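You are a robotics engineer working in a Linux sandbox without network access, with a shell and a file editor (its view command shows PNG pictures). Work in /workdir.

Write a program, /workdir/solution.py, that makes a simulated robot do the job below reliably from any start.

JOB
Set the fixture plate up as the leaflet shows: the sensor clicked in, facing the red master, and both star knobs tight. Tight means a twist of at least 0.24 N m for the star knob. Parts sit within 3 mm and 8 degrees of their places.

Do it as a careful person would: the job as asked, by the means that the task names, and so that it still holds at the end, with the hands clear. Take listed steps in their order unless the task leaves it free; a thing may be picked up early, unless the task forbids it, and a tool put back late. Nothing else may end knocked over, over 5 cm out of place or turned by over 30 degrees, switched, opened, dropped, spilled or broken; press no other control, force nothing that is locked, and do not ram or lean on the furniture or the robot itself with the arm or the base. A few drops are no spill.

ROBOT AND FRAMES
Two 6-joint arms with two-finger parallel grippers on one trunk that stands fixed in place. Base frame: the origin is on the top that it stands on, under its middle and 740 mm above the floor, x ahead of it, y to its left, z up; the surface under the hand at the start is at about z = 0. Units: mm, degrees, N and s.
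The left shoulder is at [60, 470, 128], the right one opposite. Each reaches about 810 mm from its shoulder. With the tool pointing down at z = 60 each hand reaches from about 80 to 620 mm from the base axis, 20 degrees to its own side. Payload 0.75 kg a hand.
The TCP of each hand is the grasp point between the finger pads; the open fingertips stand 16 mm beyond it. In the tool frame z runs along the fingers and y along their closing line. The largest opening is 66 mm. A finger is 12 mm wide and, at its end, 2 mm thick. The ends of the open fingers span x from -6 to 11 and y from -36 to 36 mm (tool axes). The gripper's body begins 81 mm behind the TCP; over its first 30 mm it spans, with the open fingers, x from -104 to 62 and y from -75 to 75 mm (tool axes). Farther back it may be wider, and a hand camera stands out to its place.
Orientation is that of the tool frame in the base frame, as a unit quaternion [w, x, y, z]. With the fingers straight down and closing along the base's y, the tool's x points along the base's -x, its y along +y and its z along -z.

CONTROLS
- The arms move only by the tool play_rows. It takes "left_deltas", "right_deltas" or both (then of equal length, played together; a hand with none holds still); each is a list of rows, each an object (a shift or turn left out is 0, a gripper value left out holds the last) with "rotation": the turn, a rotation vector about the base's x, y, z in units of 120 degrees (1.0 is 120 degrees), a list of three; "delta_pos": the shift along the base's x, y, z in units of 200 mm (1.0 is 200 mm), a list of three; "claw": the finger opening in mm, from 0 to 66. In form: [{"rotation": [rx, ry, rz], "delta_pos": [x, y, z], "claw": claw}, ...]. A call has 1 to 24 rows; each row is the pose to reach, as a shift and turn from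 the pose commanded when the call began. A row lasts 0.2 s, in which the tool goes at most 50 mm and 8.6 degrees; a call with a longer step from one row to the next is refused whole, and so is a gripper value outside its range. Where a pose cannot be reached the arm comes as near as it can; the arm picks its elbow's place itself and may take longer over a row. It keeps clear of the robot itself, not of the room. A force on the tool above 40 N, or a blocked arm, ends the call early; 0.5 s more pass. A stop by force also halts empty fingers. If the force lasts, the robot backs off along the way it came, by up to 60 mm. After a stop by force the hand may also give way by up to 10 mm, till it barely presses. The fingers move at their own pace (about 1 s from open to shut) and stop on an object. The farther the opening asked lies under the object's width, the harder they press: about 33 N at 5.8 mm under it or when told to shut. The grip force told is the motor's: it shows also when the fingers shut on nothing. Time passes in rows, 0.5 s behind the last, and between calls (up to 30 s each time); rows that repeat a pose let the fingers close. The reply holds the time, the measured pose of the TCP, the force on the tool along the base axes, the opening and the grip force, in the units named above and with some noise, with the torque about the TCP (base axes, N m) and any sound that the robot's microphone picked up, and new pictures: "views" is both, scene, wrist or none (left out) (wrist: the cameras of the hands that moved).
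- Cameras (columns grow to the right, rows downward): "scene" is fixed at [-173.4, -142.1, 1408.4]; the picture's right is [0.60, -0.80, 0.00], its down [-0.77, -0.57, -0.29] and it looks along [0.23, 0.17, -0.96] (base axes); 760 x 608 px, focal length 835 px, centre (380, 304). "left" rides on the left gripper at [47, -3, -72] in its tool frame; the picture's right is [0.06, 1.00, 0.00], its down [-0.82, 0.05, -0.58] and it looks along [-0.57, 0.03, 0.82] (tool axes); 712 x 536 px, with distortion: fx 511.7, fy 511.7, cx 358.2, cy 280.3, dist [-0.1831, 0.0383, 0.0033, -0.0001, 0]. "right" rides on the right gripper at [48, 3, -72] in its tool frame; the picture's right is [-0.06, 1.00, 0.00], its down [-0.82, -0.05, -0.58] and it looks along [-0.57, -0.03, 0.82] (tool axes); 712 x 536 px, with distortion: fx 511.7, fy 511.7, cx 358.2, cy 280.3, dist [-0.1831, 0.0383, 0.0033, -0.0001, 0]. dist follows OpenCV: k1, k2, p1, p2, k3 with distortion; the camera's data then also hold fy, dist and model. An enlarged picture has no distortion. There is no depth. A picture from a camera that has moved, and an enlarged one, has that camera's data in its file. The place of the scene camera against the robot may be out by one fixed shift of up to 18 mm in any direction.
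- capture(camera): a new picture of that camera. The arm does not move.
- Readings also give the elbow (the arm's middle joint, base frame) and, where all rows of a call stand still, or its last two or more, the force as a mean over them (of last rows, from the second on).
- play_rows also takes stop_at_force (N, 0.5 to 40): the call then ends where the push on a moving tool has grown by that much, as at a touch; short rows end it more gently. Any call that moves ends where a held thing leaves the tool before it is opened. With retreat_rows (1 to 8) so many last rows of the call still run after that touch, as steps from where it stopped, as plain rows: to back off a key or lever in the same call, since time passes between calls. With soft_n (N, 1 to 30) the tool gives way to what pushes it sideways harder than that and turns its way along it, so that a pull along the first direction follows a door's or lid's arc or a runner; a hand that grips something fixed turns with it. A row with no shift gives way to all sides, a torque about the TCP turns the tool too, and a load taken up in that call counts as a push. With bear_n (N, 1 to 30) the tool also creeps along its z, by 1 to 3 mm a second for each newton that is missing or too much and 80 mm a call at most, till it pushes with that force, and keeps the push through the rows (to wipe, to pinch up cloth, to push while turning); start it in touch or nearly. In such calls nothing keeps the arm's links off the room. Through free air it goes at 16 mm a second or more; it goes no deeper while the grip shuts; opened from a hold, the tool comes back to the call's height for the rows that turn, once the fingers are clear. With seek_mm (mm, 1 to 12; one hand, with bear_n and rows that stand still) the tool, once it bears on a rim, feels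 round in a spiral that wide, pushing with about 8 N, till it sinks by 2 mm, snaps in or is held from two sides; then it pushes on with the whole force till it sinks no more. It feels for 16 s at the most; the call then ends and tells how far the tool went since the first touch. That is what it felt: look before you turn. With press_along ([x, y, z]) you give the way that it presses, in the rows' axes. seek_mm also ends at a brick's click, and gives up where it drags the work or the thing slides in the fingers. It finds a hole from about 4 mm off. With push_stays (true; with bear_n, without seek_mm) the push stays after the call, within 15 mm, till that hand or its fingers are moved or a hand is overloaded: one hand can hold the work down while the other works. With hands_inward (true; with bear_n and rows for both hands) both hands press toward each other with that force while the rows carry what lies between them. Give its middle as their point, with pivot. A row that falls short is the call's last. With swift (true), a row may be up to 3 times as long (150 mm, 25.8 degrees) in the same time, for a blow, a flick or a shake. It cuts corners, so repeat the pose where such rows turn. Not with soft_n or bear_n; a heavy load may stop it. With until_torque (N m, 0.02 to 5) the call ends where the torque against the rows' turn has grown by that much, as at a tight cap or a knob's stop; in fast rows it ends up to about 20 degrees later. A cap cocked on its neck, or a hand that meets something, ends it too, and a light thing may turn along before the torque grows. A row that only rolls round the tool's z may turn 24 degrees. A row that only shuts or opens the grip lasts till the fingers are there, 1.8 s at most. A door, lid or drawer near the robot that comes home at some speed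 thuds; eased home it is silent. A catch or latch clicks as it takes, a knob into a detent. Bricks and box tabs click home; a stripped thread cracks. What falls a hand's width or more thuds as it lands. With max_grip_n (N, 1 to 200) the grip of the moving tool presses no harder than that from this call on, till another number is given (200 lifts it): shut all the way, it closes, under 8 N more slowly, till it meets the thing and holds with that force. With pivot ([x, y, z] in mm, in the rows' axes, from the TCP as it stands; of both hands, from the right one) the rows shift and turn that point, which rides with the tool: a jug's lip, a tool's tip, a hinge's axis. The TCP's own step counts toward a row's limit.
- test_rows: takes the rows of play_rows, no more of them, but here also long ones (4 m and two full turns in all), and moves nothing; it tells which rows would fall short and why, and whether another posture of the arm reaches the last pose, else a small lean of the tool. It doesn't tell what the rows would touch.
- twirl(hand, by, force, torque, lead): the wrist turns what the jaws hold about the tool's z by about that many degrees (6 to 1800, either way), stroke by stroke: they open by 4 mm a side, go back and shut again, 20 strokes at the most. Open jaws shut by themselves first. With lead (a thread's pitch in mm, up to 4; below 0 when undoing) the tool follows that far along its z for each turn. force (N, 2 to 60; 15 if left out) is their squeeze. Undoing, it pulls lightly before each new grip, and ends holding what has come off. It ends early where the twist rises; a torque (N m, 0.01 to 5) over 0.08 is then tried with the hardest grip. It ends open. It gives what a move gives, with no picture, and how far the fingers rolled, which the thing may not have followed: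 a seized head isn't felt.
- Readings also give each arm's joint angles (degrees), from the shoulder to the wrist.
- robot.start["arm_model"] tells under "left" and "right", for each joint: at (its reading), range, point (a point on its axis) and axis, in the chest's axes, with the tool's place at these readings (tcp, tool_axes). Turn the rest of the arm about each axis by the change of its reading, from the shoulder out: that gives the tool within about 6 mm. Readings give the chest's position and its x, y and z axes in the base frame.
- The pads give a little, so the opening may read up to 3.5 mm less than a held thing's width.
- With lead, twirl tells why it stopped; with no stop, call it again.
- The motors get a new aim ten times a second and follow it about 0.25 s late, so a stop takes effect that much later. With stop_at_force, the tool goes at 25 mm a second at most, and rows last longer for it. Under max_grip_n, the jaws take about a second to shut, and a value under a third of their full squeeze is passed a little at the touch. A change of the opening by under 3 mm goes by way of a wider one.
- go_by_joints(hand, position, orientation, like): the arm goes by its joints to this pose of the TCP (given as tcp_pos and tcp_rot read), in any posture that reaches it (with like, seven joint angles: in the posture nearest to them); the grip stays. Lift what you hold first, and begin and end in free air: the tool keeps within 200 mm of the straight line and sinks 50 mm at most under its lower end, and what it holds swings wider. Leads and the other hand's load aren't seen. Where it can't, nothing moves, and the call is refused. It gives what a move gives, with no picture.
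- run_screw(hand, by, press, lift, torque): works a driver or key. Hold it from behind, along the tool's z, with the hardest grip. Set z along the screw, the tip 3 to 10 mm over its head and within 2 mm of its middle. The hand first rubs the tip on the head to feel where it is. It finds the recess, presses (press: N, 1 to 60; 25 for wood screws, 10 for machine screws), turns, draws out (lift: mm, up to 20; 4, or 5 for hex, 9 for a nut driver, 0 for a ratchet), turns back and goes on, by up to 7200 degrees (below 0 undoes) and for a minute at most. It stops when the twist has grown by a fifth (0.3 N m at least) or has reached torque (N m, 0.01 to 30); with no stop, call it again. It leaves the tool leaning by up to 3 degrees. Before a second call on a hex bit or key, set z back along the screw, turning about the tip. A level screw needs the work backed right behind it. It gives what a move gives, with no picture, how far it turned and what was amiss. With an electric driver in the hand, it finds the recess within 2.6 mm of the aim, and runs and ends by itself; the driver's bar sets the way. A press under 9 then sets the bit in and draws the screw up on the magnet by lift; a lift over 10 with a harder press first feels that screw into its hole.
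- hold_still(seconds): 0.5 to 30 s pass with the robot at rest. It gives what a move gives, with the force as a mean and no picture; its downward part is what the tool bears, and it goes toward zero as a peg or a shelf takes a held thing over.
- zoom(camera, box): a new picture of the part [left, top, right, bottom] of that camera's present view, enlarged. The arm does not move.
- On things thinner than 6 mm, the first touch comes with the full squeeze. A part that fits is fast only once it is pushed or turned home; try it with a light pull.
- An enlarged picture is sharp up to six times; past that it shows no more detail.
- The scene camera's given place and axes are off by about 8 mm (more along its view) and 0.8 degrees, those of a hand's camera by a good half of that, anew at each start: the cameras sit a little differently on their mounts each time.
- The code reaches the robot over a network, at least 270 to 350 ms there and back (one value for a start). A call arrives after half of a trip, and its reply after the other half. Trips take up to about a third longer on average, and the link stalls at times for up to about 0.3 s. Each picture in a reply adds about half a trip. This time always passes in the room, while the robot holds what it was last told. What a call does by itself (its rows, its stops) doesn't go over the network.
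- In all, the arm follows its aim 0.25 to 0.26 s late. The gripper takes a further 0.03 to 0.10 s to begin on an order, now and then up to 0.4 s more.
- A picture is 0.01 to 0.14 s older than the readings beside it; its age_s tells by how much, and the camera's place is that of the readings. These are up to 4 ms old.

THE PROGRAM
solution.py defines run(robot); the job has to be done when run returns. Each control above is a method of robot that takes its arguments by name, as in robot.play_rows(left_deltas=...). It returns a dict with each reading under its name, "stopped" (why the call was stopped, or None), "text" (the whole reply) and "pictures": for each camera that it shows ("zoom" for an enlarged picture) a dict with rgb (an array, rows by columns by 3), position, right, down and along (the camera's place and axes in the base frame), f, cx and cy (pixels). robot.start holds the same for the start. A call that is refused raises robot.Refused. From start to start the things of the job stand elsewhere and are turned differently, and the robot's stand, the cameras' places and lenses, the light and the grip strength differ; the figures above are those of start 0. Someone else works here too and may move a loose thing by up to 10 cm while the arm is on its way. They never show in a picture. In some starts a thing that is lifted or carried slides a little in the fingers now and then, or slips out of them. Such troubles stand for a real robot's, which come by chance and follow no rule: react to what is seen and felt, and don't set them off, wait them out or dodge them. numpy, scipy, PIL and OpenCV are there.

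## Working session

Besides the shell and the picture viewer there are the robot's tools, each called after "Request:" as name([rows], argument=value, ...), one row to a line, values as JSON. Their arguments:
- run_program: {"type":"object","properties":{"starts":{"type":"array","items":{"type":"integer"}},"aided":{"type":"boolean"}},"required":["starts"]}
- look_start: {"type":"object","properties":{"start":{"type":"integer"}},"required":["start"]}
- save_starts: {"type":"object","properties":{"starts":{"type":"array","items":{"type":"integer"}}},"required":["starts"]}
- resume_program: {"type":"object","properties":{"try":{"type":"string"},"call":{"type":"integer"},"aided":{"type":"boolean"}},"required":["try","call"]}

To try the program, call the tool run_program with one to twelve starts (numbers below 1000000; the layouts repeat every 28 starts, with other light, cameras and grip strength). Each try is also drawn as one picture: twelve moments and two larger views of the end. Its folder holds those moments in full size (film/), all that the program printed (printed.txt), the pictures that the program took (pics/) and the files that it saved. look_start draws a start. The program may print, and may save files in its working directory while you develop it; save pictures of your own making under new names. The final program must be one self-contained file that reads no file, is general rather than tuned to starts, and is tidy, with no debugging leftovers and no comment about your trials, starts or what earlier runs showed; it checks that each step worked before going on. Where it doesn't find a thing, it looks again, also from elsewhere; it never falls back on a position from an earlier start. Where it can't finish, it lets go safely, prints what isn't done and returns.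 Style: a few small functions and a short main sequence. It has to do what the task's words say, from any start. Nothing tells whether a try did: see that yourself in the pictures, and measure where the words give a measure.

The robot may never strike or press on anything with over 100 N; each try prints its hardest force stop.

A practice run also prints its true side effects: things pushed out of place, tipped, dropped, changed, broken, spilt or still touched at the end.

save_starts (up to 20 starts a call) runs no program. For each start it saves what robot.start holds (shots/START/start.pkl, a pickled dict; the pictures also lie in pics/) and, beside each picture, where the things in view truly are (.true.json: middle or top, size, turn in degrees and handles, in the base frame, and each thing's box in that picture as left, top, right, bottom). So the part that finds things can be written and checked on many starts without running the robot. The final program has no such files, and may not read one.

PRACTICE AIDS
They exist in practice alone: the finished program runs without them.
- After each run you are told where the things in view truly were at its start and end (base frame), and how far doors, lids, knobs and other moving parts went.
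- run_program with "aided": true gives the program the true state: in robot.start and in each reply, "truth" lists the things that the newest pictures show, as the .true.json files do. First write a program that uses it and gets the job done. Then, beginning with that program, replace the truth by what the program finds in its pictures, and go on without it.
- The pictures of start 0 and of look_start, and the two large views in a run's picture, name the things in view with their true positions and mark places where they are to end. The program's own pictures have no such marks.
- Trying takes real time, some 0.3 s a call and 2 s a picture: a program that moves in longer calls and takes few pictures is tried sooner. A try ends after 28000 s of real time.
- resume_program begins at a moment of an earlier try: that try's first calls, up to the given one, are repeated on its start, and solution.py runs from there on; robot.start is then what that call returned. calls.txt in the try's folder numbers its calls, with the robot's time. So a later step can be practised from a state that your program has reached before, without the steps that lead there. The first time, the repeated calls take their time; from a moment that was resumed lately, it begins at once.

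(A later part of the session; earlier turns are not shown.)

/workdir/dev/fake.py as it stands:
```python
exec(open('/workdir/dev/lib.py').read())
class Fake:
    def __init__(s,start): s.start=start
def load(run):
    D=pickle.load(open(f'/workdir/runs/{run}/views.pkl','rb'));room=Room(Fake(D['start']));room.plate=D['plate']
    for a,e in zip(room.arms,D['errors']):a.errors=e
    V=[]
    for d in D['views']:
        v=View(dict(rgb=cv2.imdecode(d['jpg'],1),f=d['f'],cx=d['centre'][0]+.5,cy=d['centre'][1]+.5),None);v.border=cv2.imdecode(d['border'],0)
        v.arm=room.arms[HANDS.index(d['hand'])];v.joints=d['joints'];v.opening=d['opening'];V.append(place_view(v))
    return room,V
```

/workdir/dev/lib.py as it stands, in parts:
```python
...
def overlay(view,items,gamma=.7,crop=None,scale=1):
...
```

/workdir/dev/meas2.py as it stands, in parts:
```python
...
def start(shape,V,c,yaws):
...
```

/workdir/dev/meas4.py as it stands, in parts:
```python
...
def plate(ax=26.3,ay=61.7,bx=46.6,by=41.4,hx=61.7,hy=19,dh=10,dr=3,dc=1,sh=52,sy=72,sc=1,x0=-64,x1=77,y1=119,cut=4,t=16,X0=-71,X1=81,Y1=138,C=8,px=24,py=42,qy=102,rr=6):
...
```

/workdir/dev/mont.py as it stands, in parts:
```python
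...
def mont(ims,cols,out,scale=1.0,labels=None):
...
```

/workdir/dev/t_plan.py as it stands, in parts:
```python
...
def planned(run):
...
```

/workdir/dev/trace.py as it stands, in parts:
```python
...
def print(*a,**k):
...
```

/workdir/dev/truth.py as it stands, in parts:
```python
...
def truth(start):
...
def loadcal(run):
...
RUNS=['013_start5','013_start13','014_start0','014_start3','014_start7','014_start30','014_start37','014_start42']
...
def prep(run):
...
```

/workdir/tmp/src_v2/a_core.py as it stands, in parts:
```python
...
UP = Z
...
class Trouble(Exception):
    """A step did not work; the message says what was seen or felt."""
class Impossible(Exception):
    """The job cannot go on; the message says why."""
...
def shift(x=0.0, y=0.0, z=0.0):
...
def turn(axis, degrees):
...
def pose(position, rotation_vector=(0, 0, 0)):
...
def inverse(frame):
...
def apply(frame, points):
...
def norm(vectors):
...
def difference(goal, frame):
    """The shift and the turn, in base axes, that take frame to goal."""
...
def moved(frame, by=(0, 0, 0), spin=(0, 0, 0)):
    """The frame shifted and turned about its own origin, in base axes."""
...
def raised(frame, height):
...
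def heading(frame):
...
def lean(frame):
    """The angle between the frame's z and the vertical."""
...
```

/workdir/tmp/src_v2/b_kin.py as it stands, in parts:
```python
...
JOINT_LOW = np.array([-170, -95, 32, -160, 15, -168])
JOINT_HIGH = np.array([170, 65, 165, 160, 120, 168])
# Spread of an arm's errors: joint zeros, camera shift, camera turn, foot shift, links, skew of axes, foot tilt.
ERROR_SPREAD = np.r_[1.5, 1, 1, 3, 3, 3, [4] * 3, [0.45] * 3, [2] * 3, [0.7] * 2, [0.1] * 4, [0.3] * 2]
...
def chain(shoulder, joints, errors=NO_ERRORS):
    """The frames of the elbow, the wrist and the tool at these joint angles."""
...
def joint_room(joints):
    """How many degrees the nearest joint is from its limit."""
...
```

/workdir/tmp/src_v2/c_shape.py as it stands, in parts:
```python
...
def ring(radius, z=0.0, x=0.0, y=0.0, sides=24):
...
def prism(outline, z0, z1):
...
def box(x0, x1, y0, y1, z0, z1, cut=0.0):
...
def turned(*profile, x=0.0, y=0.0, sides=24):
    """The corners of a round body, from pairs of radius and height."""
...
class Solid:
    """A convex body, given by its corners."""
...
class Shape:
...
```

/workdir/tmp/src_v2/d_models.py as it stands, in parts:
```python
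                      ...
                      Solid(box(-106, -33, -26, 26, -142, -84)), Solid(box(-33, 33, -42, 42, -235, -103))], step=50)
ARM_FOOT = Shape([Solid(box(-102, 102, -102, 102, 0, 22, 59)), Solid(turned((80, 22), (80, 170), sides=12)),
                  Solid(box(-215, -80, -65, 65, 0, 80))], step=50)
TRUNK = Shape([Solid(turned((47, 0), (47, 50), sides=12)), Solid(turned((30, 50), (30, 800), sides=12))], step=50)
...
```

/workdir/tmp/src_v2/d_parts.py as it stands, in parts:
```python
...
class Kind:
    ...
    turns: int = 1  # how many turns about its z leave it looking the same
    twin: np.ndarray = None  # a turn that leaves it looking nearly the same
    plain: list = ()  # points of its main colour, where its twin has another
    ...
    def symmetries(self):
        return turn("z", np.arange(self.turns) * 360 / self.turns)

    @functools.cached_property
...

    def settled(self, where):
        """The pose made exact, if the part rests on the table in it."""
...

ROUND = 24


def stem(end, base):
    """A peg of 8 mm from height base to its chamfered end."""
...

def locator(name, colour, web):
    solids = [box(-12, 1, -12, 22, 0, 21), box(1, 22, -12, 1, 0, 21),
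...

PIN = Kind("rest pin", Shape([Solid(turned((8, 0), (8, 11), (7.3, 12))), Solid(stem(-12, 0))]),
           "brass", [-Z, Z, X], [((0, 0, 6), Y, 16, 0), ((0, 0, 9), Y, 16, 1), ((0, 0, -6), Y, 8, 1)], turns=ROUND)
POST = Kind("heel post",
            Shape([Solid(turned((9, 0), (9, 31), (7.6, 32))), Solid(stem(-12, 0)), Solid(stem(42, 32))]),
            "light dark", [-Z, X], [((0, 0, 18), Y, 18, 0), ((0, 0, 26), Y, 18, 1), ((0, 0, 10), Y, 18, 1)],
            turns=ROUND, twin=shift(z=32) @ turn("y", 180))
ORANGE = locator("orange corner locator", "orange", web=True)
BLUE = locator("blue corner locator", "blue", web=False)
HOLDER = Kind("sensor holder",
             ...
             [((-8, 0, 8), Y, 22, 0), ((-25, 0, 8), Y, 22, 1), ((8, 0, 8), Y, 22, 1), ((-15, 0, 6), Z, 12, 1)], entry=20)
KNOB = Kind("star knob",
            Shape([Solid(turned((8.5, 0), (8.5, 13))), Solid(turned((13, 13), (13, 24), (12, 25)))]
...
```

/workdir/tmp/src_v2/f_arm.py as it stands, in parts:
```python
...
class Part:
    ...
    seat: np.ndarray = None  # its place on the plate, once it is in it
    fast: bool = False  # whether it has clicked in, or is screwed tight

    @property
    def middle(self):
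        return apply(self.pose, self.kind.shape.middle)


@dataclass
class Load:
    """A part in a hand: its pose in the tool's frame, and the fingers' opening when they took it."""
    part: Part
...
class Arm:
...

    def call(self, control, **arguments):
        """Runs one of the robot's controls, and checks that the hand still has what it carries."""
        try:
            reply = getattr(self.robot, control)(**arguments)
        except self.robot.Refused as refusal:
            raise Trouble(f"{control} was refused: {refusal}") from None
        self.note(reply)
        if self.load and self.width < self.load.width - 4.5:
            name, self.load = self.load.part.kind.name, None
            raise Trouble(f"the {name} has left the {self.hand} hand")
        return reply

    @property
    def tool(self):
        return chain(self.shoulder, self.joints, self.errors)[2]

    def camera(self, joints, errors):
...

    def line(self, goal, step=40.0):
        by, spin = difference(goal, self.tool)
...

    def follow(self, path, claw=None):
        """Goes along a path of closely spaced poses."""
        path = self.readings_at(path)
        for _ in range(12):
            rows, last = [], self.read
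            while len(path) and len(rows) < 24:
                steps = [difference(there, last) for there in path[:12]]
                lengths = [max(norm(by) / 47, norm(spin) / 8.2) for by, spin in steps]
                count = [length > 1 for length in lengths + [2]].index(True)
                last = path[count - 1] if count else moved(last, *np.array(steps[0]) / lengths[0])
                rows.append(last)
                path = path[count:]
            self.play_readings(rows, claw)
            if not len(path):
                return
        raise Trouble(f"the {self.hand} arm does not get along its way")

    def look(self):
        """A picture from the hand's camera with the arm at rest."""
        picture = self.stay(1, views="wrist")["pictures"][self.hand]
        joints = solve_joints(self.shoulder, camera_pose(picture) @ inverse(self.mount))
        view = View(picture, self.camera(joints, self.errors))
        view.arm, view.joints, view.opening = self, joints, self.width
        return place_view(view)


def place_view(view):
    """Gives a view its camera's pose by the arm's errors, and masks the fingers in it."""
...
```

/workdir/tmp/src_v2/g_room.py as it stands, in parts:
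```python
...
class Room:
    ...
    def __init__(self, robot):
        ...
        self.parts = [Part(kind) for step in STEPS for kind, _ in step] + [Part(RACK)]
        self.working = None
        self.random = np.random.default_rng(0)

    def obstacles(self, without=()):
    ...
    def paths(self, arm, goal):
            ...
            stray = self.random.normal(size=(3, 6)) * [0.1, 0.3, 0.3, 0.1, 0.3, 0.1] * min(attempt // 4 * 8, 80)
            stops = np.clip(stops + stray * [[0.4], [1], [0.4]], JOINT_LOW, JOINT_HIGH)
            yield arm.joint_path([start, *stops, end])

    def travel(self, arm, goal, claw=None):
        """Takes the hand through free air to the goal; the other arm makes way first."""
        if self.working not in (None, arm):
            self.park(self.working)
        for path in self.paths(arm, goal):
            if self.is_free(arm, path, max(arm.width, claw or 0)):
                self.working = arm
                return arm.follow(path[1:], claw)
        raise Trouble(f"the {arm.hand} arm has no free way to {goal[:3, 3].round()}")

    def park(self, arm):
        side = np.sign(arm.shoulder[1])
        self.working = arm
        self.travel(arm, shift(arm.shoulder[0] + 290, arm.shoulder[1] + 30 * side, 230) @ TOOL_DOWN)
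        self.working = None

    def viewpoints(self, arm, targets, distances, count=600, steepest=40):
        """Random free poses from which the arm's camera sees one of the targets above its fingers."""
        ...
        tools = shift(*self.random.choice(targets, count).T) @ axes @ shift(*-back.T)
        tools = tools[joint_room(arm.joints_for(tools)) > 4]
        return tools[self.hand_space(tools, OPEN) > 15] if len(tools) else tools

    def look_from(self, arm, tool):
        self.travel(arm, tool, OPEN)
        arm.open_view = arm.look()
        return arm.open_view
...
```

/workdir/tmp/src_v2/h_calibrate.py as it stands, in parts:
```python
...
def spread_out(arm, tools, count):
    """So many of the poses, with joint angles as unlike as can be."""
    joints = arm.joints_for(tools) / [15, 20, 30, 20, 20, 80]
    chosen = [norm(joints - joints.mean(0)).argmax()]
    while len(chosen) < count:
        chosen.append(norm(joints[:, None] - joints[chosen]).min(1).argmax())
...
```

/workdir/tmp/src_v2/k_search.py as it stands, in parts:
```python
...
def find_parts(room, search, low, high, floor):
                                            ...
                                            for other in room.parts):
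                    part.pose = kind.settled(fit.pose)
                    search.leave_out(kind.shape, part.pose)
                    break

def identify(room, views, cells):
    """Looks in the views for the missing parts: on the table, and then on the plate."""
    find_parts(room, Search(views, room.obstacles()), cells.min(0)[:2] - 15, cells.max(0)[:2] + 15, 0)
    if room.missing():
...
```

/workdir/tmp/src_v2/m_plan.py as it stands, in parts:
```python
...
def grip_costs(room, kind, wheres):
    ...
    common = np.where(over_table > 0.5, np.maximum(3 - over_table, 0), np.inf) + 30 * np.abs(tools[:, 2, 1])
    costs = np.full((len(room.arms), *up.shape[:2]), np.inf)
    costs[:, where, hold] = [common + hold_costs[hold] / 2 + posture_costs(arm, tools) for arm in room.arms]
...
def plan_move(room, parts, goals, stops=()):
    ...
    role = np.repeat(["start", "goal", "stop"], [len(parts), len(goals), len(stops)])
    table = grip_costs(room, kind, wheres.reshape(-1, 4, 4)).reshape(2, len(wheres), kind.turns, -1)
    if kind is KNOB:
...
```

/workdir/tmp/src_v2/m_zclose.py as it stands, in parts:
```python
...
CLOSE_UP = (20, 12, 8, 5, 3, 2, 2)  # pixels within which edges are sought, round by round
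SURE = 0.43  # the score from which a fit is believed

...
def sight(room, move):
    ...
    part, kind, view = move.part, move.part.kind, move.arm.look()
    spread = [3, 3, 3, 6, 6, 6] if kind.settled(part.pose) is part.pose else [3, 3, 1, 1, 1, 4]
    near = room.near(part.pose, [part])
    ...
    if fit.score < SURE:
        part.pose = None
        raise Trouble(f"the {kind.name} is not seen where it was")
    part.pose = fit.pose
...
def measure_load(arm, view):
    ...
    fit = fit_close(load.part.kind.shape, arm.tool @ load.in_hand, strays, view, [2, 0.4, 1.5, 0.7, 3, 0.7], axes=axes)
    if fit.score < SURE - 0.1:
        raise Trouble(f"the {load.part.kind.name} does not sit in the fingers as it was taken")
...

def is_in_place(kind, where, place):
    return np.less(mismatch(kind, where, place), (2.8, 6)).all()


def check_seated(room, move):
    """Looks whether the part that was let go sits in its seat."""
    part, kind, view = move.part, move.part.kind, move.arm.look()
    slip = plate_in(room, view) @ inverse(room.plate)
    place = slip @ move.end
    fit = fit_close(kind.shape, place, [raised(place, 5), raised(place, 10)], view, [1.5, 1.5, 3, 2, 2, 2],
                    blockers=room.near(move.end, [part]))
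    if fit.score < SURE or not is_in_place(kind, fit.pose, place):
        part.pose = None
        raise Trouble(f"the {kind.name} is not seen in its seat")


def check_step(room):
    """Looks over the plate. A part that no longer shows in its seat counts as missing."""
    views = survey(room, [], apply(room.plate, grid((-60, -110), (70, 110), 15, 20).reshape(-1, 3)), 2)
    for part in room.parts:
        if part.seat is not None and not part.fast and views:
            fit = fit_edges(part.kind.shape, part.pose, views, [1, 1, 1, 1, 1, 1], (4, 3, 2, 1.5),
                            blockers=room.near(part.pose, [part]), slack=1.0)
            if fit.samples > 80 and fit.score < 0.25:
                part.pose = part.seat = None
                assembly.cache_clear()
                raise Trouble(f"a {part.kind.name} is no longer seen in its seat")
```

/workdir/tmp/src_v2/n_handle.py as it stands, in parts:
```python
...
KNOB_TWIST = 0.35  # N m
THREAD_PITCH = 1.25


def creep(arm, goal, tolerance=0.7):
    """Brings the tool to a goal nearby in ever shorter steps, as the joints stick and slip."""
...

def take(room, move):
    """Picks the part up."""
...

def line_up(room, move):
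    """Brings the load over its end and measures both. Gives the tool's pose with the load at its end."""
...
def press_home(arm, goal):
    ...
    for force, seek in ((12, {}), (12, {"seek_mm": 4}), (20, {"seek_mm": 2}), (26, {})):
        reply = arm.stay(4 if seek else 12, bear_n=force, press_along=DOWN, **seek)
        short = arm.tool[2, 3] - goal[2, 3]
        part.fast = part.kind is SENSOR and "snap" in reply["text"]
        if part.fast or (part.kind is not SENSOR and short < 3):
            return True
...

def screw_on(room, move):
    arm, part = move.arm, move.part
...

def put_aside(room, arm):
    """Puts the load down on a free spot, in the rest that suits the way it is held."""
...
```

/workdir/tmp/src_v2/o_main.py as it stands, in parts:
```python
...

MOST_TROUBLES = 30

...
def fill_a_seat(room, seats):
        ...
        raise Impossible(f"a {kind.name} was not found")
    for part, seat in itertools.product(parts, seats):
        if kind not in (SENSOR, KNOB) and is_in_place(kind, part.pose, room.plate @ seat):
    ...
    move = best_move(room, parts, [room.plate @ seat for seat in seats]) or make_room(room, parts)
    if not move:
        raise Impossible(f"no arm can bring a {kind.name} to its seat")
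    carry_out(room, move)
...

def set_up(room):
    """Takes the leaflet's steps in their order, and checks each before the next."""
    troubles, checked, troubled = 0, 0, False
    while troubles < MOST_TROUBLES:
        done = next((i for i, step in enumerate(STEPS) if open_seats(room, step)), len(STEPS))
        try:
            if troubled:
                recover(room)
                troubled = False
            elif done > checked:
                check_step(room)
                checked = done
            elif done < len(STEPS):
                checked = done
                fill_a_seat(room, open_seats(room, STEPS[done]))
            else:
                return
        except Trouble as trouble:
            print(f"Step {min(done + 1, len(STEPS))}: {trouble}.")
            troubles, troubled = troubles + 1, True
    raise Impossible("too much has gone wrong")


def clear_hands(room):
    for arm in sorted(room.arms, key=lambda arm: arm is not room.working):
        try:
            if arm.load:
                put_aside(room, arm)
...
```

```bash
cd /workdir; export OMP_NUM_THREADS=1 OPENBLAS_NUM_THREADS=1; cat > tmp/ed.py <<'E'
def sub(f,a,b,n=1):
    p='/workdir/src/'+f if not f.startswith('dev/') else '/workdir/'+f
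    s=open(p).read();assert s.count(a)>=1,(f,a);assert n==0 or s.count(a)==n,(f,a,s.count(a));open(p,'w').write(s.replace(a,b))
def between(f,a,b,new):
    p='/workdir/src/'+f;s=open(p).read();i=s.index(a);j=s.index(b,i) if b else len(s);open(p,'w').write(s[:i]+new+s[j:])
E
cat > tmp/e1.py <<'E'
exec(open('/workdir/tmp/ed.py').read())
# ---- parts
sub('d_parts.py','''    twin: np.ndarray = None  # a turn''','''    flip: np.ndarray = None  # a turn end for end that leaves it looking the same
    twin: np.ndarray = None  # a turn''')
sub('d_parts.py','''        return turn("z", np.arange(self.turns) * 360 / self.turns)
''','''        turns = turn("z", np.arange(self.turns) * 360 / self.turns)
        return turns if self.flip is None else np.vstack([turns, self.flip @ turns])
''')
between('d_parts.py','    def settled(self','ROUND = 24','''    def rest_like(self, where):
        """The exact pose on the table that comes close to this one, or None."""
        if self.turns == ROUND and 10 < lean(where) < 170:
            where = where @ turn("z", np.degrees(np.arctan2(-where[2, 1], -where[2, 0])))
        for same, rest in itertools.product(where @ self.symmetries, self.rests):
            middle, height = apply(same, self.shape.middle), apply(rest, self.shape.middle)[2]
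            if same[2, :3] @ rest[2, :3] > np.cos(np.radians(6)) and abs(middle[2] - height) < 3.5:
                return shift(*middle[:2]) @ turn("z", heading(same @ inverse(rest))) @ rest
        return None

    def settled(self, where):
        rest = self.rest_like(where)
        return where if rest is None else rest


''')
between('d_parts.py','def stem(','def locator','''def stem(end, base, chamfer):
    """A peg of 8 mm from height base to its chamfered end."""
    return turned((4, base), (4, end + chamfer * np.sign(base - end)), (2.75, end))


''')
sub('d_parts.py','Solid(stem(-12, 0))]),\n           "brass"','Solid(stem(-12, 0, 1.3))]),\n           "brass"')
between('d_parts.py','POST = Kind','ORANGE = ','''POST = Kind("heel post",
            Shape([Solid(turned((8.3, 0), (9, 1.2), (9, 30.8), (8.3, 32))), Solid(stem(-11, 0, 2)),
                   Solid(stem(43, 32, 2))]),
            "light dark", [-Z, X], [((0, 0, 18), Y, 18, 0), ((0, 0, 26), Y, 18, 1)],
            turns=ROUND, flip=shift(z=32) @ turn("y", 180))
''')
between('d_parts.py','KNOB = Kind','RACK = ','''LOBE = prism([*ring(3.5, x=12.5, sides=12)[[-2, -1, 0, 1, 2], :2], (10.75, 6.2), (6, 3), (6, -3), (10.75, -6.2)], 12.3, 24)
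KNOB = Kind("star knob",
            Shape([Solid(turned((8.5, 0), (8.5, 12.3))), Solid(turned((12.8, 12.3), (12.8, 24)))]
                  + [Solid(apply(turn("z", angle), LOBE)) for angle in range(0, 360, 60)], [ring(7, 25.3)]),
            "dark red light", [-Z, Z, Y], [((0, 0, 19), Y, 28, 0), ((0, 0, 6), Y, 17, 2)], entry=8, turns=6)
''')
# ---- kinematics
sub('b_kin.py','''# Spread of an arm''','''EASY_ELBOW = 52  # with a straighter elbow, the arm's lag can take its aim out of reach
# Spread of an arm''')
# ---- arm
sub('f_arm.py','''    fast: bool = False  # whether it has clicked in, or is screwed tight
''','''    fast: bool = False  # whether it has clicked in, or is screwed tight
    lost_at: np.ndarray = None  # where it was last known to be, if it has gone missing
''')
sub('f_arm.py','''        return apply(self.pose, self.kind.shape.middle)

''','''        return apply(self.pose, self.kind.shape.middle)

    def lose(self):
        self.lost_at, self.pose, self.seat = self.pose, None, None

''')
between('f_arm.py','    def call(self','    @property\n    def tool','''    def call(self, control, **arguments):
        """Runs one of the robot's controls, and checks that the hand still has what it carries."""
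        before, load = self.tool, self.load
        try:
            reply = getattr(self.robot, control)(**arguments)
        except self.robot.Refused as refusal:
            raise Trouble(f"{control} was refused: {refusal}") from None
        self.note(reply)
        if load and load.part.kind is SENSOR and "snap" in reply["text"]:
            load.part.fast = True
        if load and self.width < load.width - 4.5:
            load.part.lost_at, self.load = before @ load.in_hand, None
            raise Trouble(f"the {load.part.kind.name} has left the {self.hand} hand")
        return reply

''')
sub('f_arm.py','''    def line(self''','''    def roll(self, by, **options):
        """Turns the wrist about the tool's axis."""
        angles = np.linspace(0, by, int(abs(by) / 20) + 2)[1:]
        return self.play_readings(self.read @ turn("z", angles), **options)

    def line(self''')
between('f_arm.py','    def follow(self','    def look(self','''    def follow(self, path, claw=None):
        """Goes along a path of closely spaced poses. Tells whether it got to the end."""
        path = self.readings_at(path)
        while len(path):
            rows, last = [], self.read
            while len(path) and len(rows) < 24:
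                steps = [difference(there, last) for there in path[:12]]
                lengths = [max(norm(by) / 47, norm(spin) / 8.2) for by, spin in steps]
                count = [length > 1 for length in lengths + [2]].index(True)
                last = path[count - 1] if count else moved(last, *np.array(steps[0]) / lengths[0])
                rows.append(last)
                path = path[count:]
            self.play_readings(rows, claw)
            if np.greater(norm(np.array(difference(last, self.read))), (45, 15)).any():
                return False
        return True

    def bend_elbow(self):
        """Gets a stretched arm back into a posture from which rows can move it."""
        joints = self.joints + np.array([0, -0.6, 1, 0, 0, 0]) * (EASY_ELBOW - self.joints[2])
        joints = np.clip(joints, JOINT_LOW + 10, JOINT_HIGH - 10)
        reading = chain(self.shoulder, joints)[2]
        self.call("go_by_joints", hand=self.hand, position=reading[:3, 3].tolist(),
                  orientation=np.roll(Rotation.from_matrix(reading[:3, :3]).as_quat(), 1).tolist(),
                  like=np.insert(joints, 2, 0).tolist())

''')
# ---- room
sub('g_room.py','''        self.working = None
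        self.random''','''        self.working = None
        self.failures = []  # poses of a tool at which something went wrong
        self.random''')
sub('g_room.py','''            stops = np.clip(stops + stray * [[0.4], [1], [0.4]], JOINT_LOW, JOINT_HIGH)
''','''            stops = np.clip(stops + stray * [[0.4], [1], [0.4]], JOINT_LOW, JOINT_HIGH)
            straight = np.maximum(min(EASY_ELBOW, start[2], end[2]) - stops[:, 2:3], 0)
            stops += straight * [0, -0.5, 1, 0, 0, 0]
''')
between('g_room.py','    def travel(self','    def park','''    def travel(self, arm, goal, claw=None):
        """Takes the hand through free air to the goal; the other arm makes way first."""
        if self.working not in (None, arm):
            self.park(self.working)
        for first in range(3):
            if arm.joints[2] < JOINT_LOW[2] - 4:
                arm.bend_elbow()
            paths = itertools.islice(self.paths(arm, goal), 8 * first, None)
            path = next((path for path in paths if self.is_free(arm, path, max(arm.width, claw or 0))), None)
            if path is None:
                break
            self.working = arm
            if arm.follow(path[1:], claw):
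                return
        raise Trouble(f"the {arm.hand} arm finds no way to {goal[:3, 3].round()}")

''')
sub('g_room.py','''        tools = tools[joint_room(arm.joints_for(tools)) > 4]
''','''        joints = arm.joints_for(tools)
        tools = tools[(joint_room(joints) > 4) & (joints[:, 2] > EASY_ELBOW)]
''')
sub('g_room.py','''        self.travel(arm, tool, OPEN)
        arm.open_view''','''        """A picture from this pose, or from as near to it as the arm gets."""
        try:
            self.travel(arm, tool, OPEN)
        except Trouble as trouble:
            print(f"Looking round: {trouble}.")
        arm.open_view''')
# ---- search
sub('k_search.py','''def identify(room, views, cells):
    """Looks in the views for the missing parts: on the table, and then on the plate."""
    find_parts(''','''def settlings(kind, where):
    """Poses that a part may have in a place that it was put in: deeper or less deep, and a knob turned."""
    return [raised(where, height) @ turn("z", yaw) for height in (0, 5, -5)
            for yaw in (range(0, 60, 15) if kind is KNOB else [0])]


def find_where_lost(room, views):
    """Looks whether missing parts are after all where they were last known to be."""
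    for part in room.missing():
        if part.lost_at is not None:
            fit = max((fit_edges(part.kind.shape, start, views, [2, 2, 3, 2, 2, 6], slack=0.5,
                                 blockers=room.near(start)) for start in settlings(part.kind, part.lost_at)),
                      key=lambda fit: fit.score)
            if fit.score > 0.45:
                part.pose, part.lost_at = part.kind.settled(fit.pose), None


def identify(room, views, cells):
    """Looks in the views for the missing parts: where they were, on the table, and then on the plate."""
    find_where_lost(room, views)
    find_parts(''')
sub('k_search.py','''                    part.pose = kind.settled(fit.pose)
''','''                    part.pose, part.lost_at = kind.settled(fit.pose), None
''')
# ---- plan
sub('m_plan.py','''    costs = np.full((len(room.arms)''','''    for failed in room.failures:
        alike = np.einsum("tij,ij->t", tools[:, :3, :3], failed[:3, :3]) > 1 + 2 * np.cos(np.radians(30))
        common += 1.5 * (alike & (norm(tools[:, :3, 3] - failed[:3, 3]) < 90))
    costs = np.full((len(room.arms)''')
sub('m_plan.py','reshape(2, len(wheres), kind.turns, -1)','reshape(2, *wheres.shape[:2], -1)')
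# ---- close
sub('m_zclose.py','SURE = 0.43','SURE = 0.37')
sub('m_zclose.py','if kind.settled(part.pose) is part.pose else','if kind.rest_like(part.pose) is None else')
sub('m_zclose.py','''        part.pose = None
        raise Trouble(f"the {kind.name} is not seen where''','''        part.lose()
        raise Trouble(f"the {kind.name} is not seen where''')
sub('m_zclose.py','SURE - 0.1','SURE - 0.07')
between('m_zclose.py','def is_in_place','def check_step','''def is_in_place(kind, where, place):
    if kind is KNOB:
        place = place @ turn("z", heading(where) - heading(place))
    return np.less(mismatch(kind, where, place), (2.8, 6)).all()


def is_on_stud(knob, place):
    return norm(knob.pose[:2, 3] - place[:2, 3]) < 3 and lean(knob.pose) < 8 and knob.pose[2, 3] > place[2, 3] - 3


def check_seated(room, move):
    """Looks whether the part that was let go sits in its seat."""
    part, kind, view = move.part, move.part.kind, move.arm.look()
    place = plate_in(room, view) @ inverse(room.plate) @ move.end
    fit = fit_close(kind.shape, place, settlings(kind, raised(place, 5)), view, [1.5, 1.5, 3, 2, 2, 2],
                    blockers=room.near(move.end, [part]))
    if fit.score < SURE or not is_in_place(kind, fit.pose, place):
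        part.lose()
        raise Trouble(f"the {kind.name} is not seen in its seat")


''')
sub('m_zclose.py','''                part.pose = part.seat = None
''','''                part.lose()
''')
# ---- handle
sub('n_handle.py','THREAD_PITCH = 1.25\n','THREAD_PITCH = 1.25\nKNOB_OPENING = 44  # lets the fingers pass round its lobes\nWRIST_END = 152\n')
between('n_handle.py','def take(room','def line_up','''def reach_for(room, move):
    """Brings the open fingers round the part. Gives the pose that the tool is meant to have there."""
    arm, part = move.arm, move.part
    part.pose, tool = move.start, move.start @ move.hold
    room.travel(arm, tool @ shift(z=-STAND_OFF), widest(room, part, tool, move.width))
    sight(room, move)
    arm.play(arm.line(part.pose @ move.hold @ shift(z=-30)))
    sight(room, move)
    creep(arm, part.pose @ move.hold)
    return part.pose @ move.hold


def take(room, move):
    """Picks the part up."""
    arm, part, tool = move.arm, move.part, reach_for(room, move)
    opening = arm.width
    arm.stay(3, 0)
    if not -3.5 < arm.width - move.width < 2:
        width = arm.width
        arm.stay(3, min(opening, OPEN))
        back_off(arm, tool)
        raise Trouble(f"the fingers shut to {width} mm on the {part.kind.name}")
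    off = apply(inverse(arm.tool), tool[:3, 3]) * [1, 0, 1]
    arm.load, part.pose = Load(part, shift(*off) @ inverse(move.hold), arm.width), None
    arm.play(arm.line(raised(arm.tool, 38), 12))


''')
sub('n_handle.py','    arm.stay(3, 0)\n','    arm.stay(6, 0)\n')
sub('n_handle.py','''        reply = arm.stay(4 if seek''','''        arm.stay(4 if seek''')
sub('n_handle.py','''        part.fast = part.kind is SENSOR and "snap" in reply["text"]
''','')
between('n_handle.py','def screw_on','def put_aside','''def start_thread(room, move):
    """Sets the knob on its stud and turns it till a light pull no longer lifts it. Gives the stud's offset."""
    arm = move.arm
    for _ in range(3):
        goal = line_up(room, move)
        creep(arm, raised(goal, KNOB.entry + 1.5), 0.5)
        arm.stay(6, bear_n=4, press_along=DOWN)
        begin = arm.joints[5]
        if arm.roll(WRIST_END - begin, bear_n=4, press_along=DOWN, until_torque=0.3)["stopped"]:
            arm.roll(begin - arm.joints[5])
        height = arm.tool[2, 3]
        arm.stay(12, bear_n=4, press_along=UP.tolist())
        if arm.tool[2, 3] < height + 6:
            move.part.pose, arm.load = arm.tool @ arm.load.in_hand, None
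            return
        arm.roll(begin - arm.joints[5])
    raise Trouble("the star knob does not catch its thread")


def wind_back(arm, middle):
    """Opens the fingers round a knob, and rolls the wrist back by whole lobes."""
    arm.stay(1, KNOB_OPENING, max_grip_n=200)
    arm.roll(-60 * ((arm.joints[5] + WRIST_END + 10) // 60))
    if norm(middle - arm.tool[:3, 3]) > 3.5:
        creep(arm, moved(arm.tool, middle - arm.tool[:3, 3]), 3)


def tighten(move):
    """Runs a knob down its stud with a light grip, and then twists it tight."""
    arm, knob = move.arm, move.part
    middle = np.r_[knob.pose[:2, 3], (move.end @ move.hold)[2, 3] + 4]
    try:
        for _ in range(round((knob.pose[2, 3] - move.end[2, 3] - 1) / THREAD_PITCH * 360 / 300)):
            wind_back(arm, middle)
            arm.stay(2, 0, max_grip_n=12)
            if arm.width < move.width - 6:
                knob.lose()
                raise Trouble("the fingers miss the star knob on its stud")
            if arm.roll(WRIST_END - arm.joints[5], until_torque=0.25)["stopped"]:
                break
        for _ in range(6):
            wind_back(arm, middle)
            reply = arm.call("twirl", hand=arm.hand, by=540, lead=THREAD_PITCH, torque=KNOB_TWIST)
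            if "torque asked for" in (reply["stopped"] or ""):
                knob.pose, knob.fast = move.end, True
                return
        raise Trouble("the star knob does not get tight")
    finally:
        arm.stay(2, KNOB_OPENING, max_grip_n=200)
        back_off(arm, arm.tool)


def carry_out(room, move):
    """Takes the part, and brings it to its seat or to its stop on the way."""
    arm, part = move.arm, move.part
    screwing = move.final and part.kind is KNOB
    if screwing and is_on_stud(part, move.end):
        reach_for(room, move)
    else:
        if screwing:
            ends = move.end @ turn("z", np.arange(0, 360, 5))
            move.end = ends[np.abs(arm.joints_for(ends @ move.hold)[:, 5] + WRIST_END - 4).argmin()]
        take(room, move)
        room.travel(arm, raised(move.end, part.kind.entry * move.final + 25) @ inverse(arm.load.in_hand))
        (start_thread if screwing else insert if move.final else put_down)(room, move)
    if screwing:
        tighten(move)
        check_seated(room, move)


''')
sub('n_handle.py',' lifts it. Gives the stud\'s offset."""',' lifts it."""')
# ---- main
sub('o_main.py','MOST_TROUBLES = 30','MOST_TRIES = 18  # for one more part to get into its seat')
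between('o_main.py','    for part, seat in itertools.product(parts, seats):','    if not move:\n        raise Imp','''    goals = [room.plate @ seat for seat in seats]
    for part, (seat, goal) in itertools.product(parts, zip(seats, goals)):
        if is_in_place(kind, part.pose, goal) and (part.fast or kind not in (SENSOR, KNOB)):
            part.pose, part.seat = goal, seat
            return
        if kind is KNOB and is_on_stud(part, goal):
            parts, goals = [part], [goal]
            break
    move = best_move(room, parts, goals) or make_room(room, parts)
''')
between('o_main.py','def set_up','def clear_hands','''def set_up(room):
    """Takes the leaflet's steps in their order, and checks each before the next."""
    most_seated, tries, checked, troubled = 0, 0, 0, False
    while tries < MOST_TRIES:
        done = next((i for i, step in enumerate(STEPS) if open_seats(room, step)), len(STEPS))
        try:
            if troubled:
                recover(room)
                troubled = False
            elif done > checked:
                check_step(room)
                checked = done
            elif done < len(STEPS):
                checked = done
                fill_a_seat(room, open_seats(room, STEPS[done]))
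            else:
                return
        except Trouble as trouble:
            print(f"Step {min(done + 1, len(STEPS))}: {trouble}.")
            room.failures += [arm.tool for arm in room.arms if arm is room.working]
            troubled = True
        seated = sum(part.seat is not None for part in room.parts)
        most_seated, tries = max(seated, most_seated), 0 if seated > most_seated else tries + 1
    raise Impossible("too much has gone wrong")


''')
E
python3 tmp/e1.py && dev/build.sh && cat > tmp/l2.py <<'E'
import sys;sys.argv=sys.argv[:1]
exec(open('dev/t_plan.py').read().split("if __name__")[0])
room=planned('014_start30');p=[p for p in room.parts if p.kind is ORANGE][0];print(p.pose.round(1),[a.shoulder for a in room.arms])
for q in room.parts:
    if q is not p and q.pose is not None and norm(q.middle-p.middle)<130:print(q.kind.name,q.middle,lean(q.pose))
poses,widths,hc=holds(ORANGE);c=grip_costs(room,ORANGE,p.pose[None])[:,0]
print(np.isfinite(c).sum(1))
for a,arm in enumerate(room.arms):
  for h in np.argsort(c[a])[:400:25]:
    if np.isfinite(c[a,h]):
        T=p.pose@poses[h];print(arm.hand,c[a,h].round(1),widths[h],'tilt',round(180-lean(T)),arm.rough_joints(T).round(),[(round(gap(GRIPPER_BODY,T[None],sh,at,30)[0]),round(gap(fingers(widths[h]+9),T[None],sh,at,30)[0])) for sh,at in room.robot_parts[1:2]],room.hand_space(T[None],widths[h]+9,[p]).round(1))
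E
python3 tmp/l2.py
```

```text
[[ -1.    0.    0.  107.6]
 [ -0.   -1.    0.  366.3]
 [  0.    0.    1.    0. ]
 [  0.    0.    0.    1. ]] [array([ 60.1, 470. , 128. ]), array([  60.1, -470. ,  128. ])]
[72  0]
left 1.9 34 tilt 22 [-76. -13. 152.   3.  61.  13.] [(0, -10)] [-10.9]
left 3.3 34 tilt 38 [-30.  -2. 149. -22.  66. -14.] [(6, -9)] [-9.3]
left 4.5 34 tilt 45 [-80.   8. 142.   5.  73.   8.] [(30, -10)] [-16.2]
```

```bash
cd /workdir; export OMP_NUM_THREADS=1 OPENBLAS_NUM_THREADS=1; cat >> tmp/l2.py <<'E'
room,V=prep('014_start30');pt=p.middle
S=sorted([v for v in V if v.shows(v.project(pt))],key=lambda v:norm(v.pose[:3,3]-pt))[:4];ims=[]
for v in S:
    im=overlay(v,[(ORANGE.shape,p.pose),(Shape(ARM_FOOT.solids,step=5),shift(60,470))],.7);c=v.project(pt);ims.append(cv2.resize(cv2.getRectSubPix(im,(360,360),(float(c[0]),float(c[1]))),None,fx=1.3,fy=1.3))
mont(ims,4,'/workdir/tmp/m.png',1,list('abcd'))
print([t for t in truth(2) if 'orange' in t['name']])
E
python3 tmp/l2.py | tail -1
```

```text
[{'name': 'orange corner locator', 'centre': [109.0, 360.0, 12.0], 'size': [34.0, 34.0, 24.0], 'yaw': 180.0, 'tilt': 0, 'foot_top_z': [0.0, 24.0]}]
```

View /workdir/tmp/m.png

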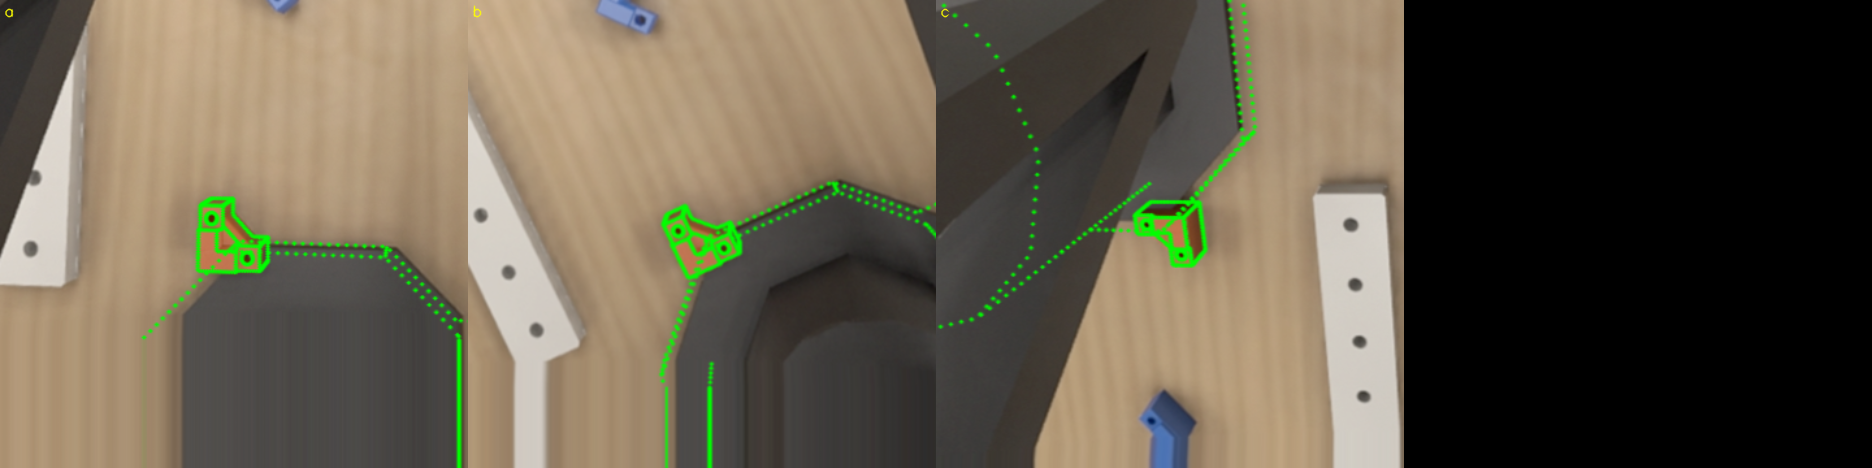

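```bash
cd /workdir; export OMP_NUM_THREADS=1 OPENBLAS_NUM_THREADS=1; cat >> tmp/l2.py <<'E'
ims=[]
for v in S:
    im=overlay(v,[],.55);c=v.project(pt+[0,15,0]);ims.append(cv2.resize(cv2.getRectSubPix(im,(170,170),(float(c[0]),float(c[1]))),None,fx=3,fy=3,interpolation=cv2.INTER_CUBIC));print(v.pose[:3,3],v.arm.hand)
mont(ims,4,'/workdir/tmp/m.png',1,list('abcd'))
E
python3 tmp/l2.py | tail -3; ls runs/014_start30/film
```

```text
[ -1.98 270.45 396.93] left
[ 20.19 244.1  420.45] left
[302.37 544.98 382.08] left
00_0s.png
01_23s.png
02_39s.png
03_61s.png
04_83s.png
05_98s.png
06_123s.png
07_137s.png
08_166s.png
09_207s.png
10_233s.png
11_262s.png
```

View /workdir/tmp/m.png

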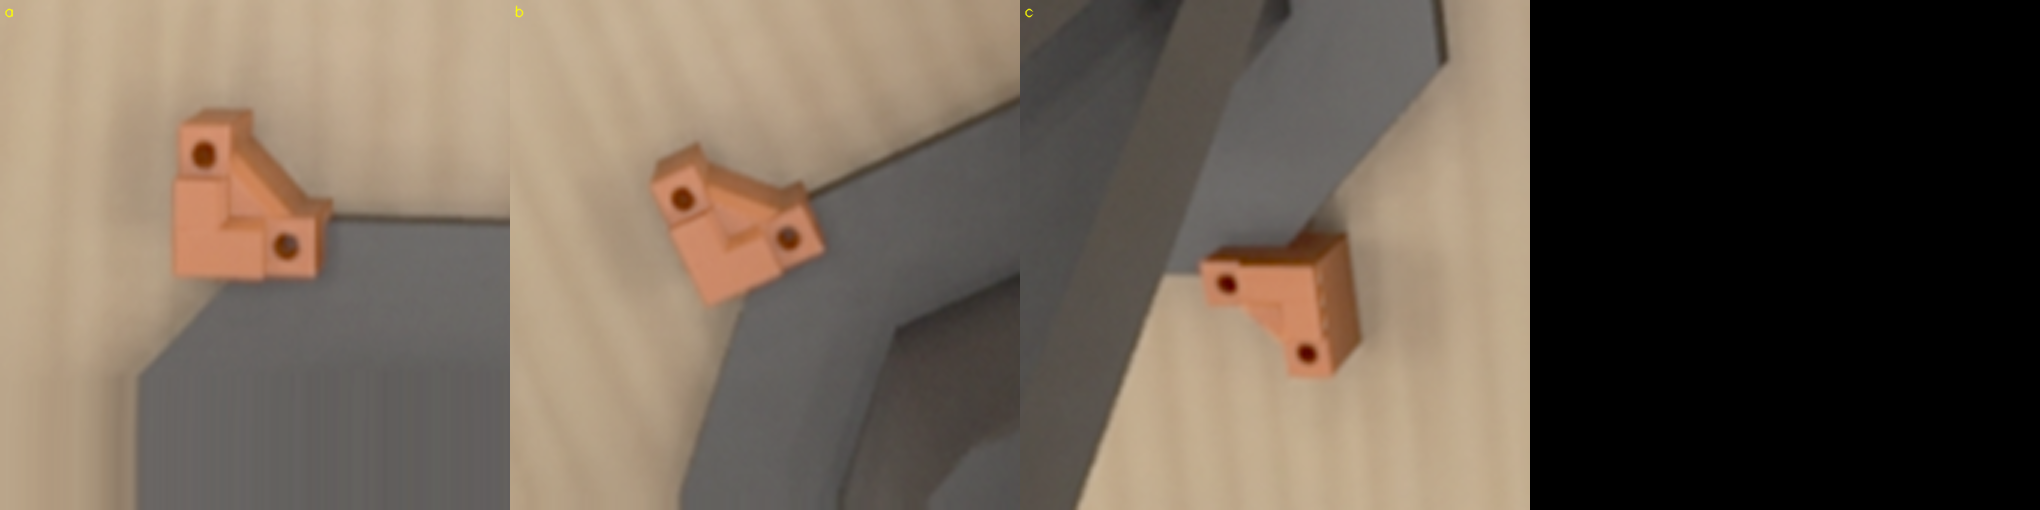

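```bash
cd /workdir; export OMP_NUM_THREADS=1 OPENBLAS_NUM_THREADS=1; cat > tmp/l3.py <<'E'
exec(open('dev/truth.py').read())
sh=Shape([Solid(box(-100,100,-100,100,0,4,58.5)),Solid(box(-72,72,-72,72,4,90,42)),Solid(turned((62,90),(62,170),sides=12))],step=6);ims=[]
for run in RUNS[2:8]:
    room,V=loadcal(run)
    for a in room.arms:
        at=shift(*a.shoulder[:2]);pts=apply(at,ring(70,60,sides=8))
        v=max(V,key=lambda v:v.shows(v.project(pts)).mean()-(v.pose[2,3]>430)*.05)
        if v.shows(v.project(pts)).mean()>.6 and len(ims)<6:
            im=overlay(v,[(sh,at)],.5);c=v.project(pts).mean(0);ims.append(cv2.getRectSubPix(im,(480,480),(float(c[0]),float(c[1]))))
mont(ims,3,'/workdir/tmp/m.png',1,list('abcdef'))
E
python3 tmp/l3.py
```

```text
(no output)
```

View /workdir/tmp/m.png

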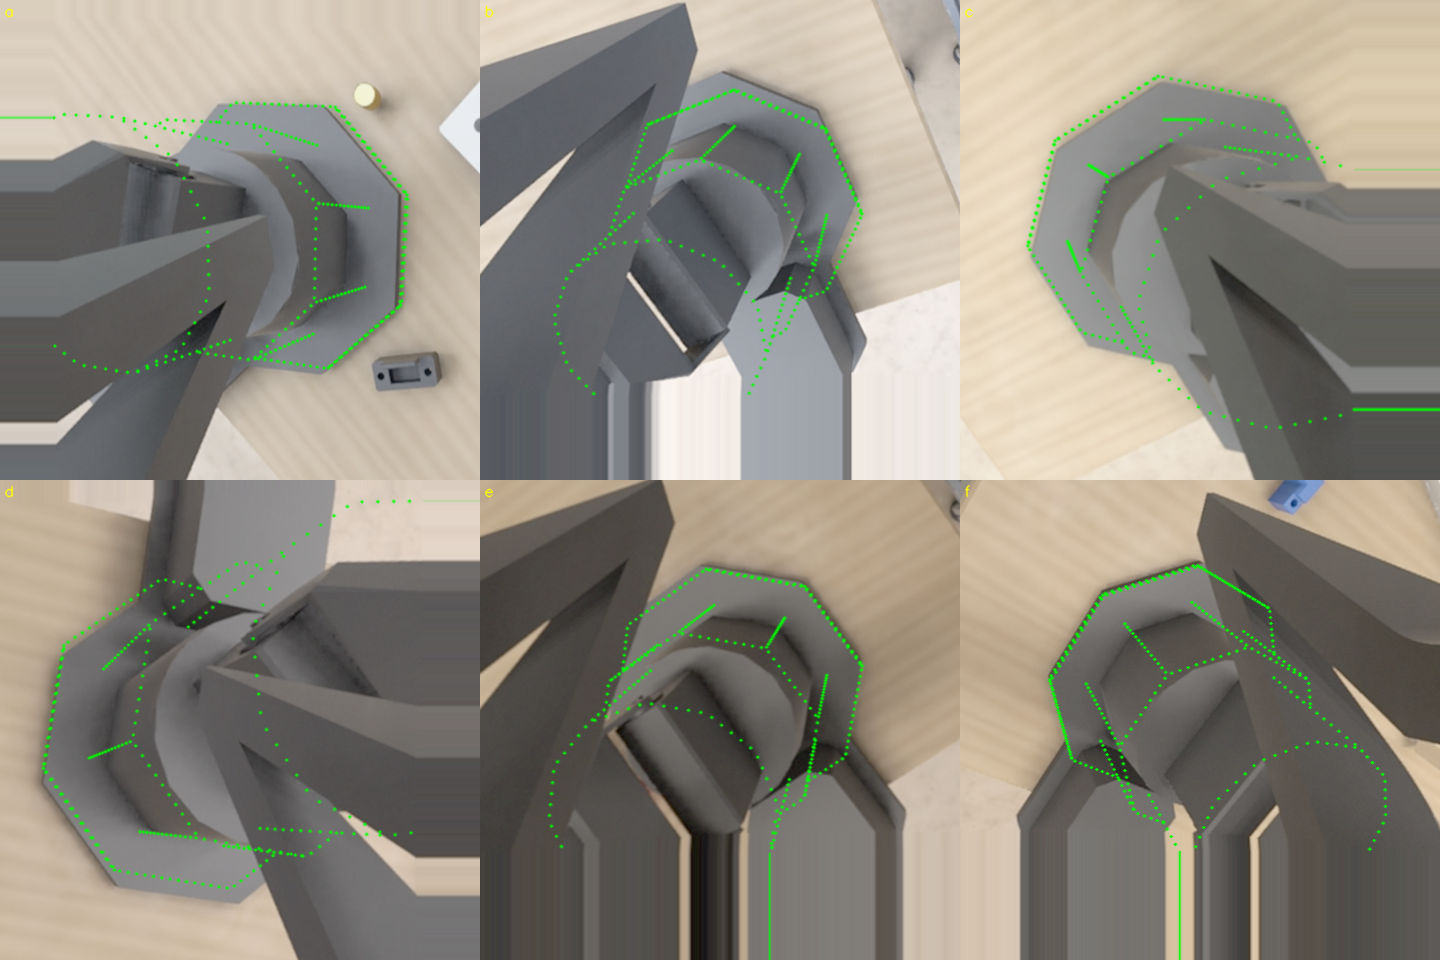

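```bash
cd /workdir; export OMP_NUM_THREADS=1 OPENBLAS_NUM_THREADS=1; grep -B4 -A7 "meet the robot" runs/019_start0/log.txt | cut -c1-250 | head -16; python3 - <<'E'
exec(open('/workdir/tmp/ed.py').read())
sub('d_models.py','Solid(box(-102, 102, -102, 102, 0, 22, 59)), Solid(turned((80, 22), (80, 170), sides=12))','Solid(box(-102, 102, -102, 102, 0, 5, 59)), Solid(turned((66, 5), (66, 170), sides=12))')
sub('d_models.py','Solid(box(-215, -80, -65, 65, 0, 80))','Solid(box(-215, -66, -65, 65, 0, 80))')
E
cat > tmp/l4.py <<'E'
exec(open('dev/lib.py').read())
sh=np.array([60,470,128.])
e,w,T=chain(sh,np.array([-3.0,-21.7,151.6,7.3,55.8,77.4]));print(T.round(2),w[:3,3],gap(GRIPPER_BODY,T[None],ARM_FOOT,shift(60,470),100),180-lean(T))
E
python3 tmp/l4.py; python3 dev/t_plan.py 5
```

```text
  sight 0.80 240 [0.2 -0.2 0.6] [0.3 -0.6 -0.0] #43
   alike 0.62
  sight 0.80 240 [0.1 -0.2 0.2] [-0.0 0.0 0.0] #44
   alike 0.67
  short [-0.3 -3.4 14.2] [-0.0 0.1 -0.6] [-3.0 -21.7 151.6 7.3 55.8 77.4] left hand out of reach, approached as far as the arm can: row 1 (row 1: the arm would meet the robot's body; short by 7.0 mm and 0.0 degrees)
  short [-0.4 -3.8 15.5] [-0.1 0.1 -0.2] [-3.1 -21.6 151.6 7.4 55.8 77.3] left hand out of reach, approached as far as the arm can: row 1 (row 1: the arm would meet the robot's body; short by 9.0 mm and 0.0 degrees)
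  creep [-0.8 0.0 -0.8] [0.2 0.2 -0.5]
  took 23.30 23.30
  short [-2.7 2.3 -14.0] [2.3 0.7 0.7] [-53.3 43.0 52.8 -6.4 84.7 -143.0] 
  measure_load 0.77 202 [-0.4 0.3 -0.0] [0.6 -0.2 0.9] #45
  plate_in 0.52 251 [-1.3 -0.9 -0.3] [0.0 0.2 -0.1] #46
  creep [-0.1 -0.2 0.2] [-0.6 -0.3 0.3]
  play_rows {'bear_n': 12} [-0.1 -0.0 0.3] [-1.5 -0.6 0.3] F [-5.1 5.5 11.4] w 23.30 q6 -139.79 None 
[[ -0.09   0.99  -0.09 216.46]
 [  0.99   0.09   0.11 482.83]
 [  0.12  -0.08  -0.99  38.54]
 [  0.     0.     0.     1.  ]] [234.32 460.86 236.32] [19] 8.145062667177001
014_start30 [297.   3.] 31 pinR2(0,0) pinL3(0,0) pinL3(0,0) locaL10(22,22) locaR1(0,0) locaL1(0,0) locaL3(15,15) holdL2(0,0) sensR3(8,8) postL0(0,0) postL2(22,22) mastR0(8,8) straR1(0,0) straR3(15,15) knobR0(0,0) knobL0(0,0)
```

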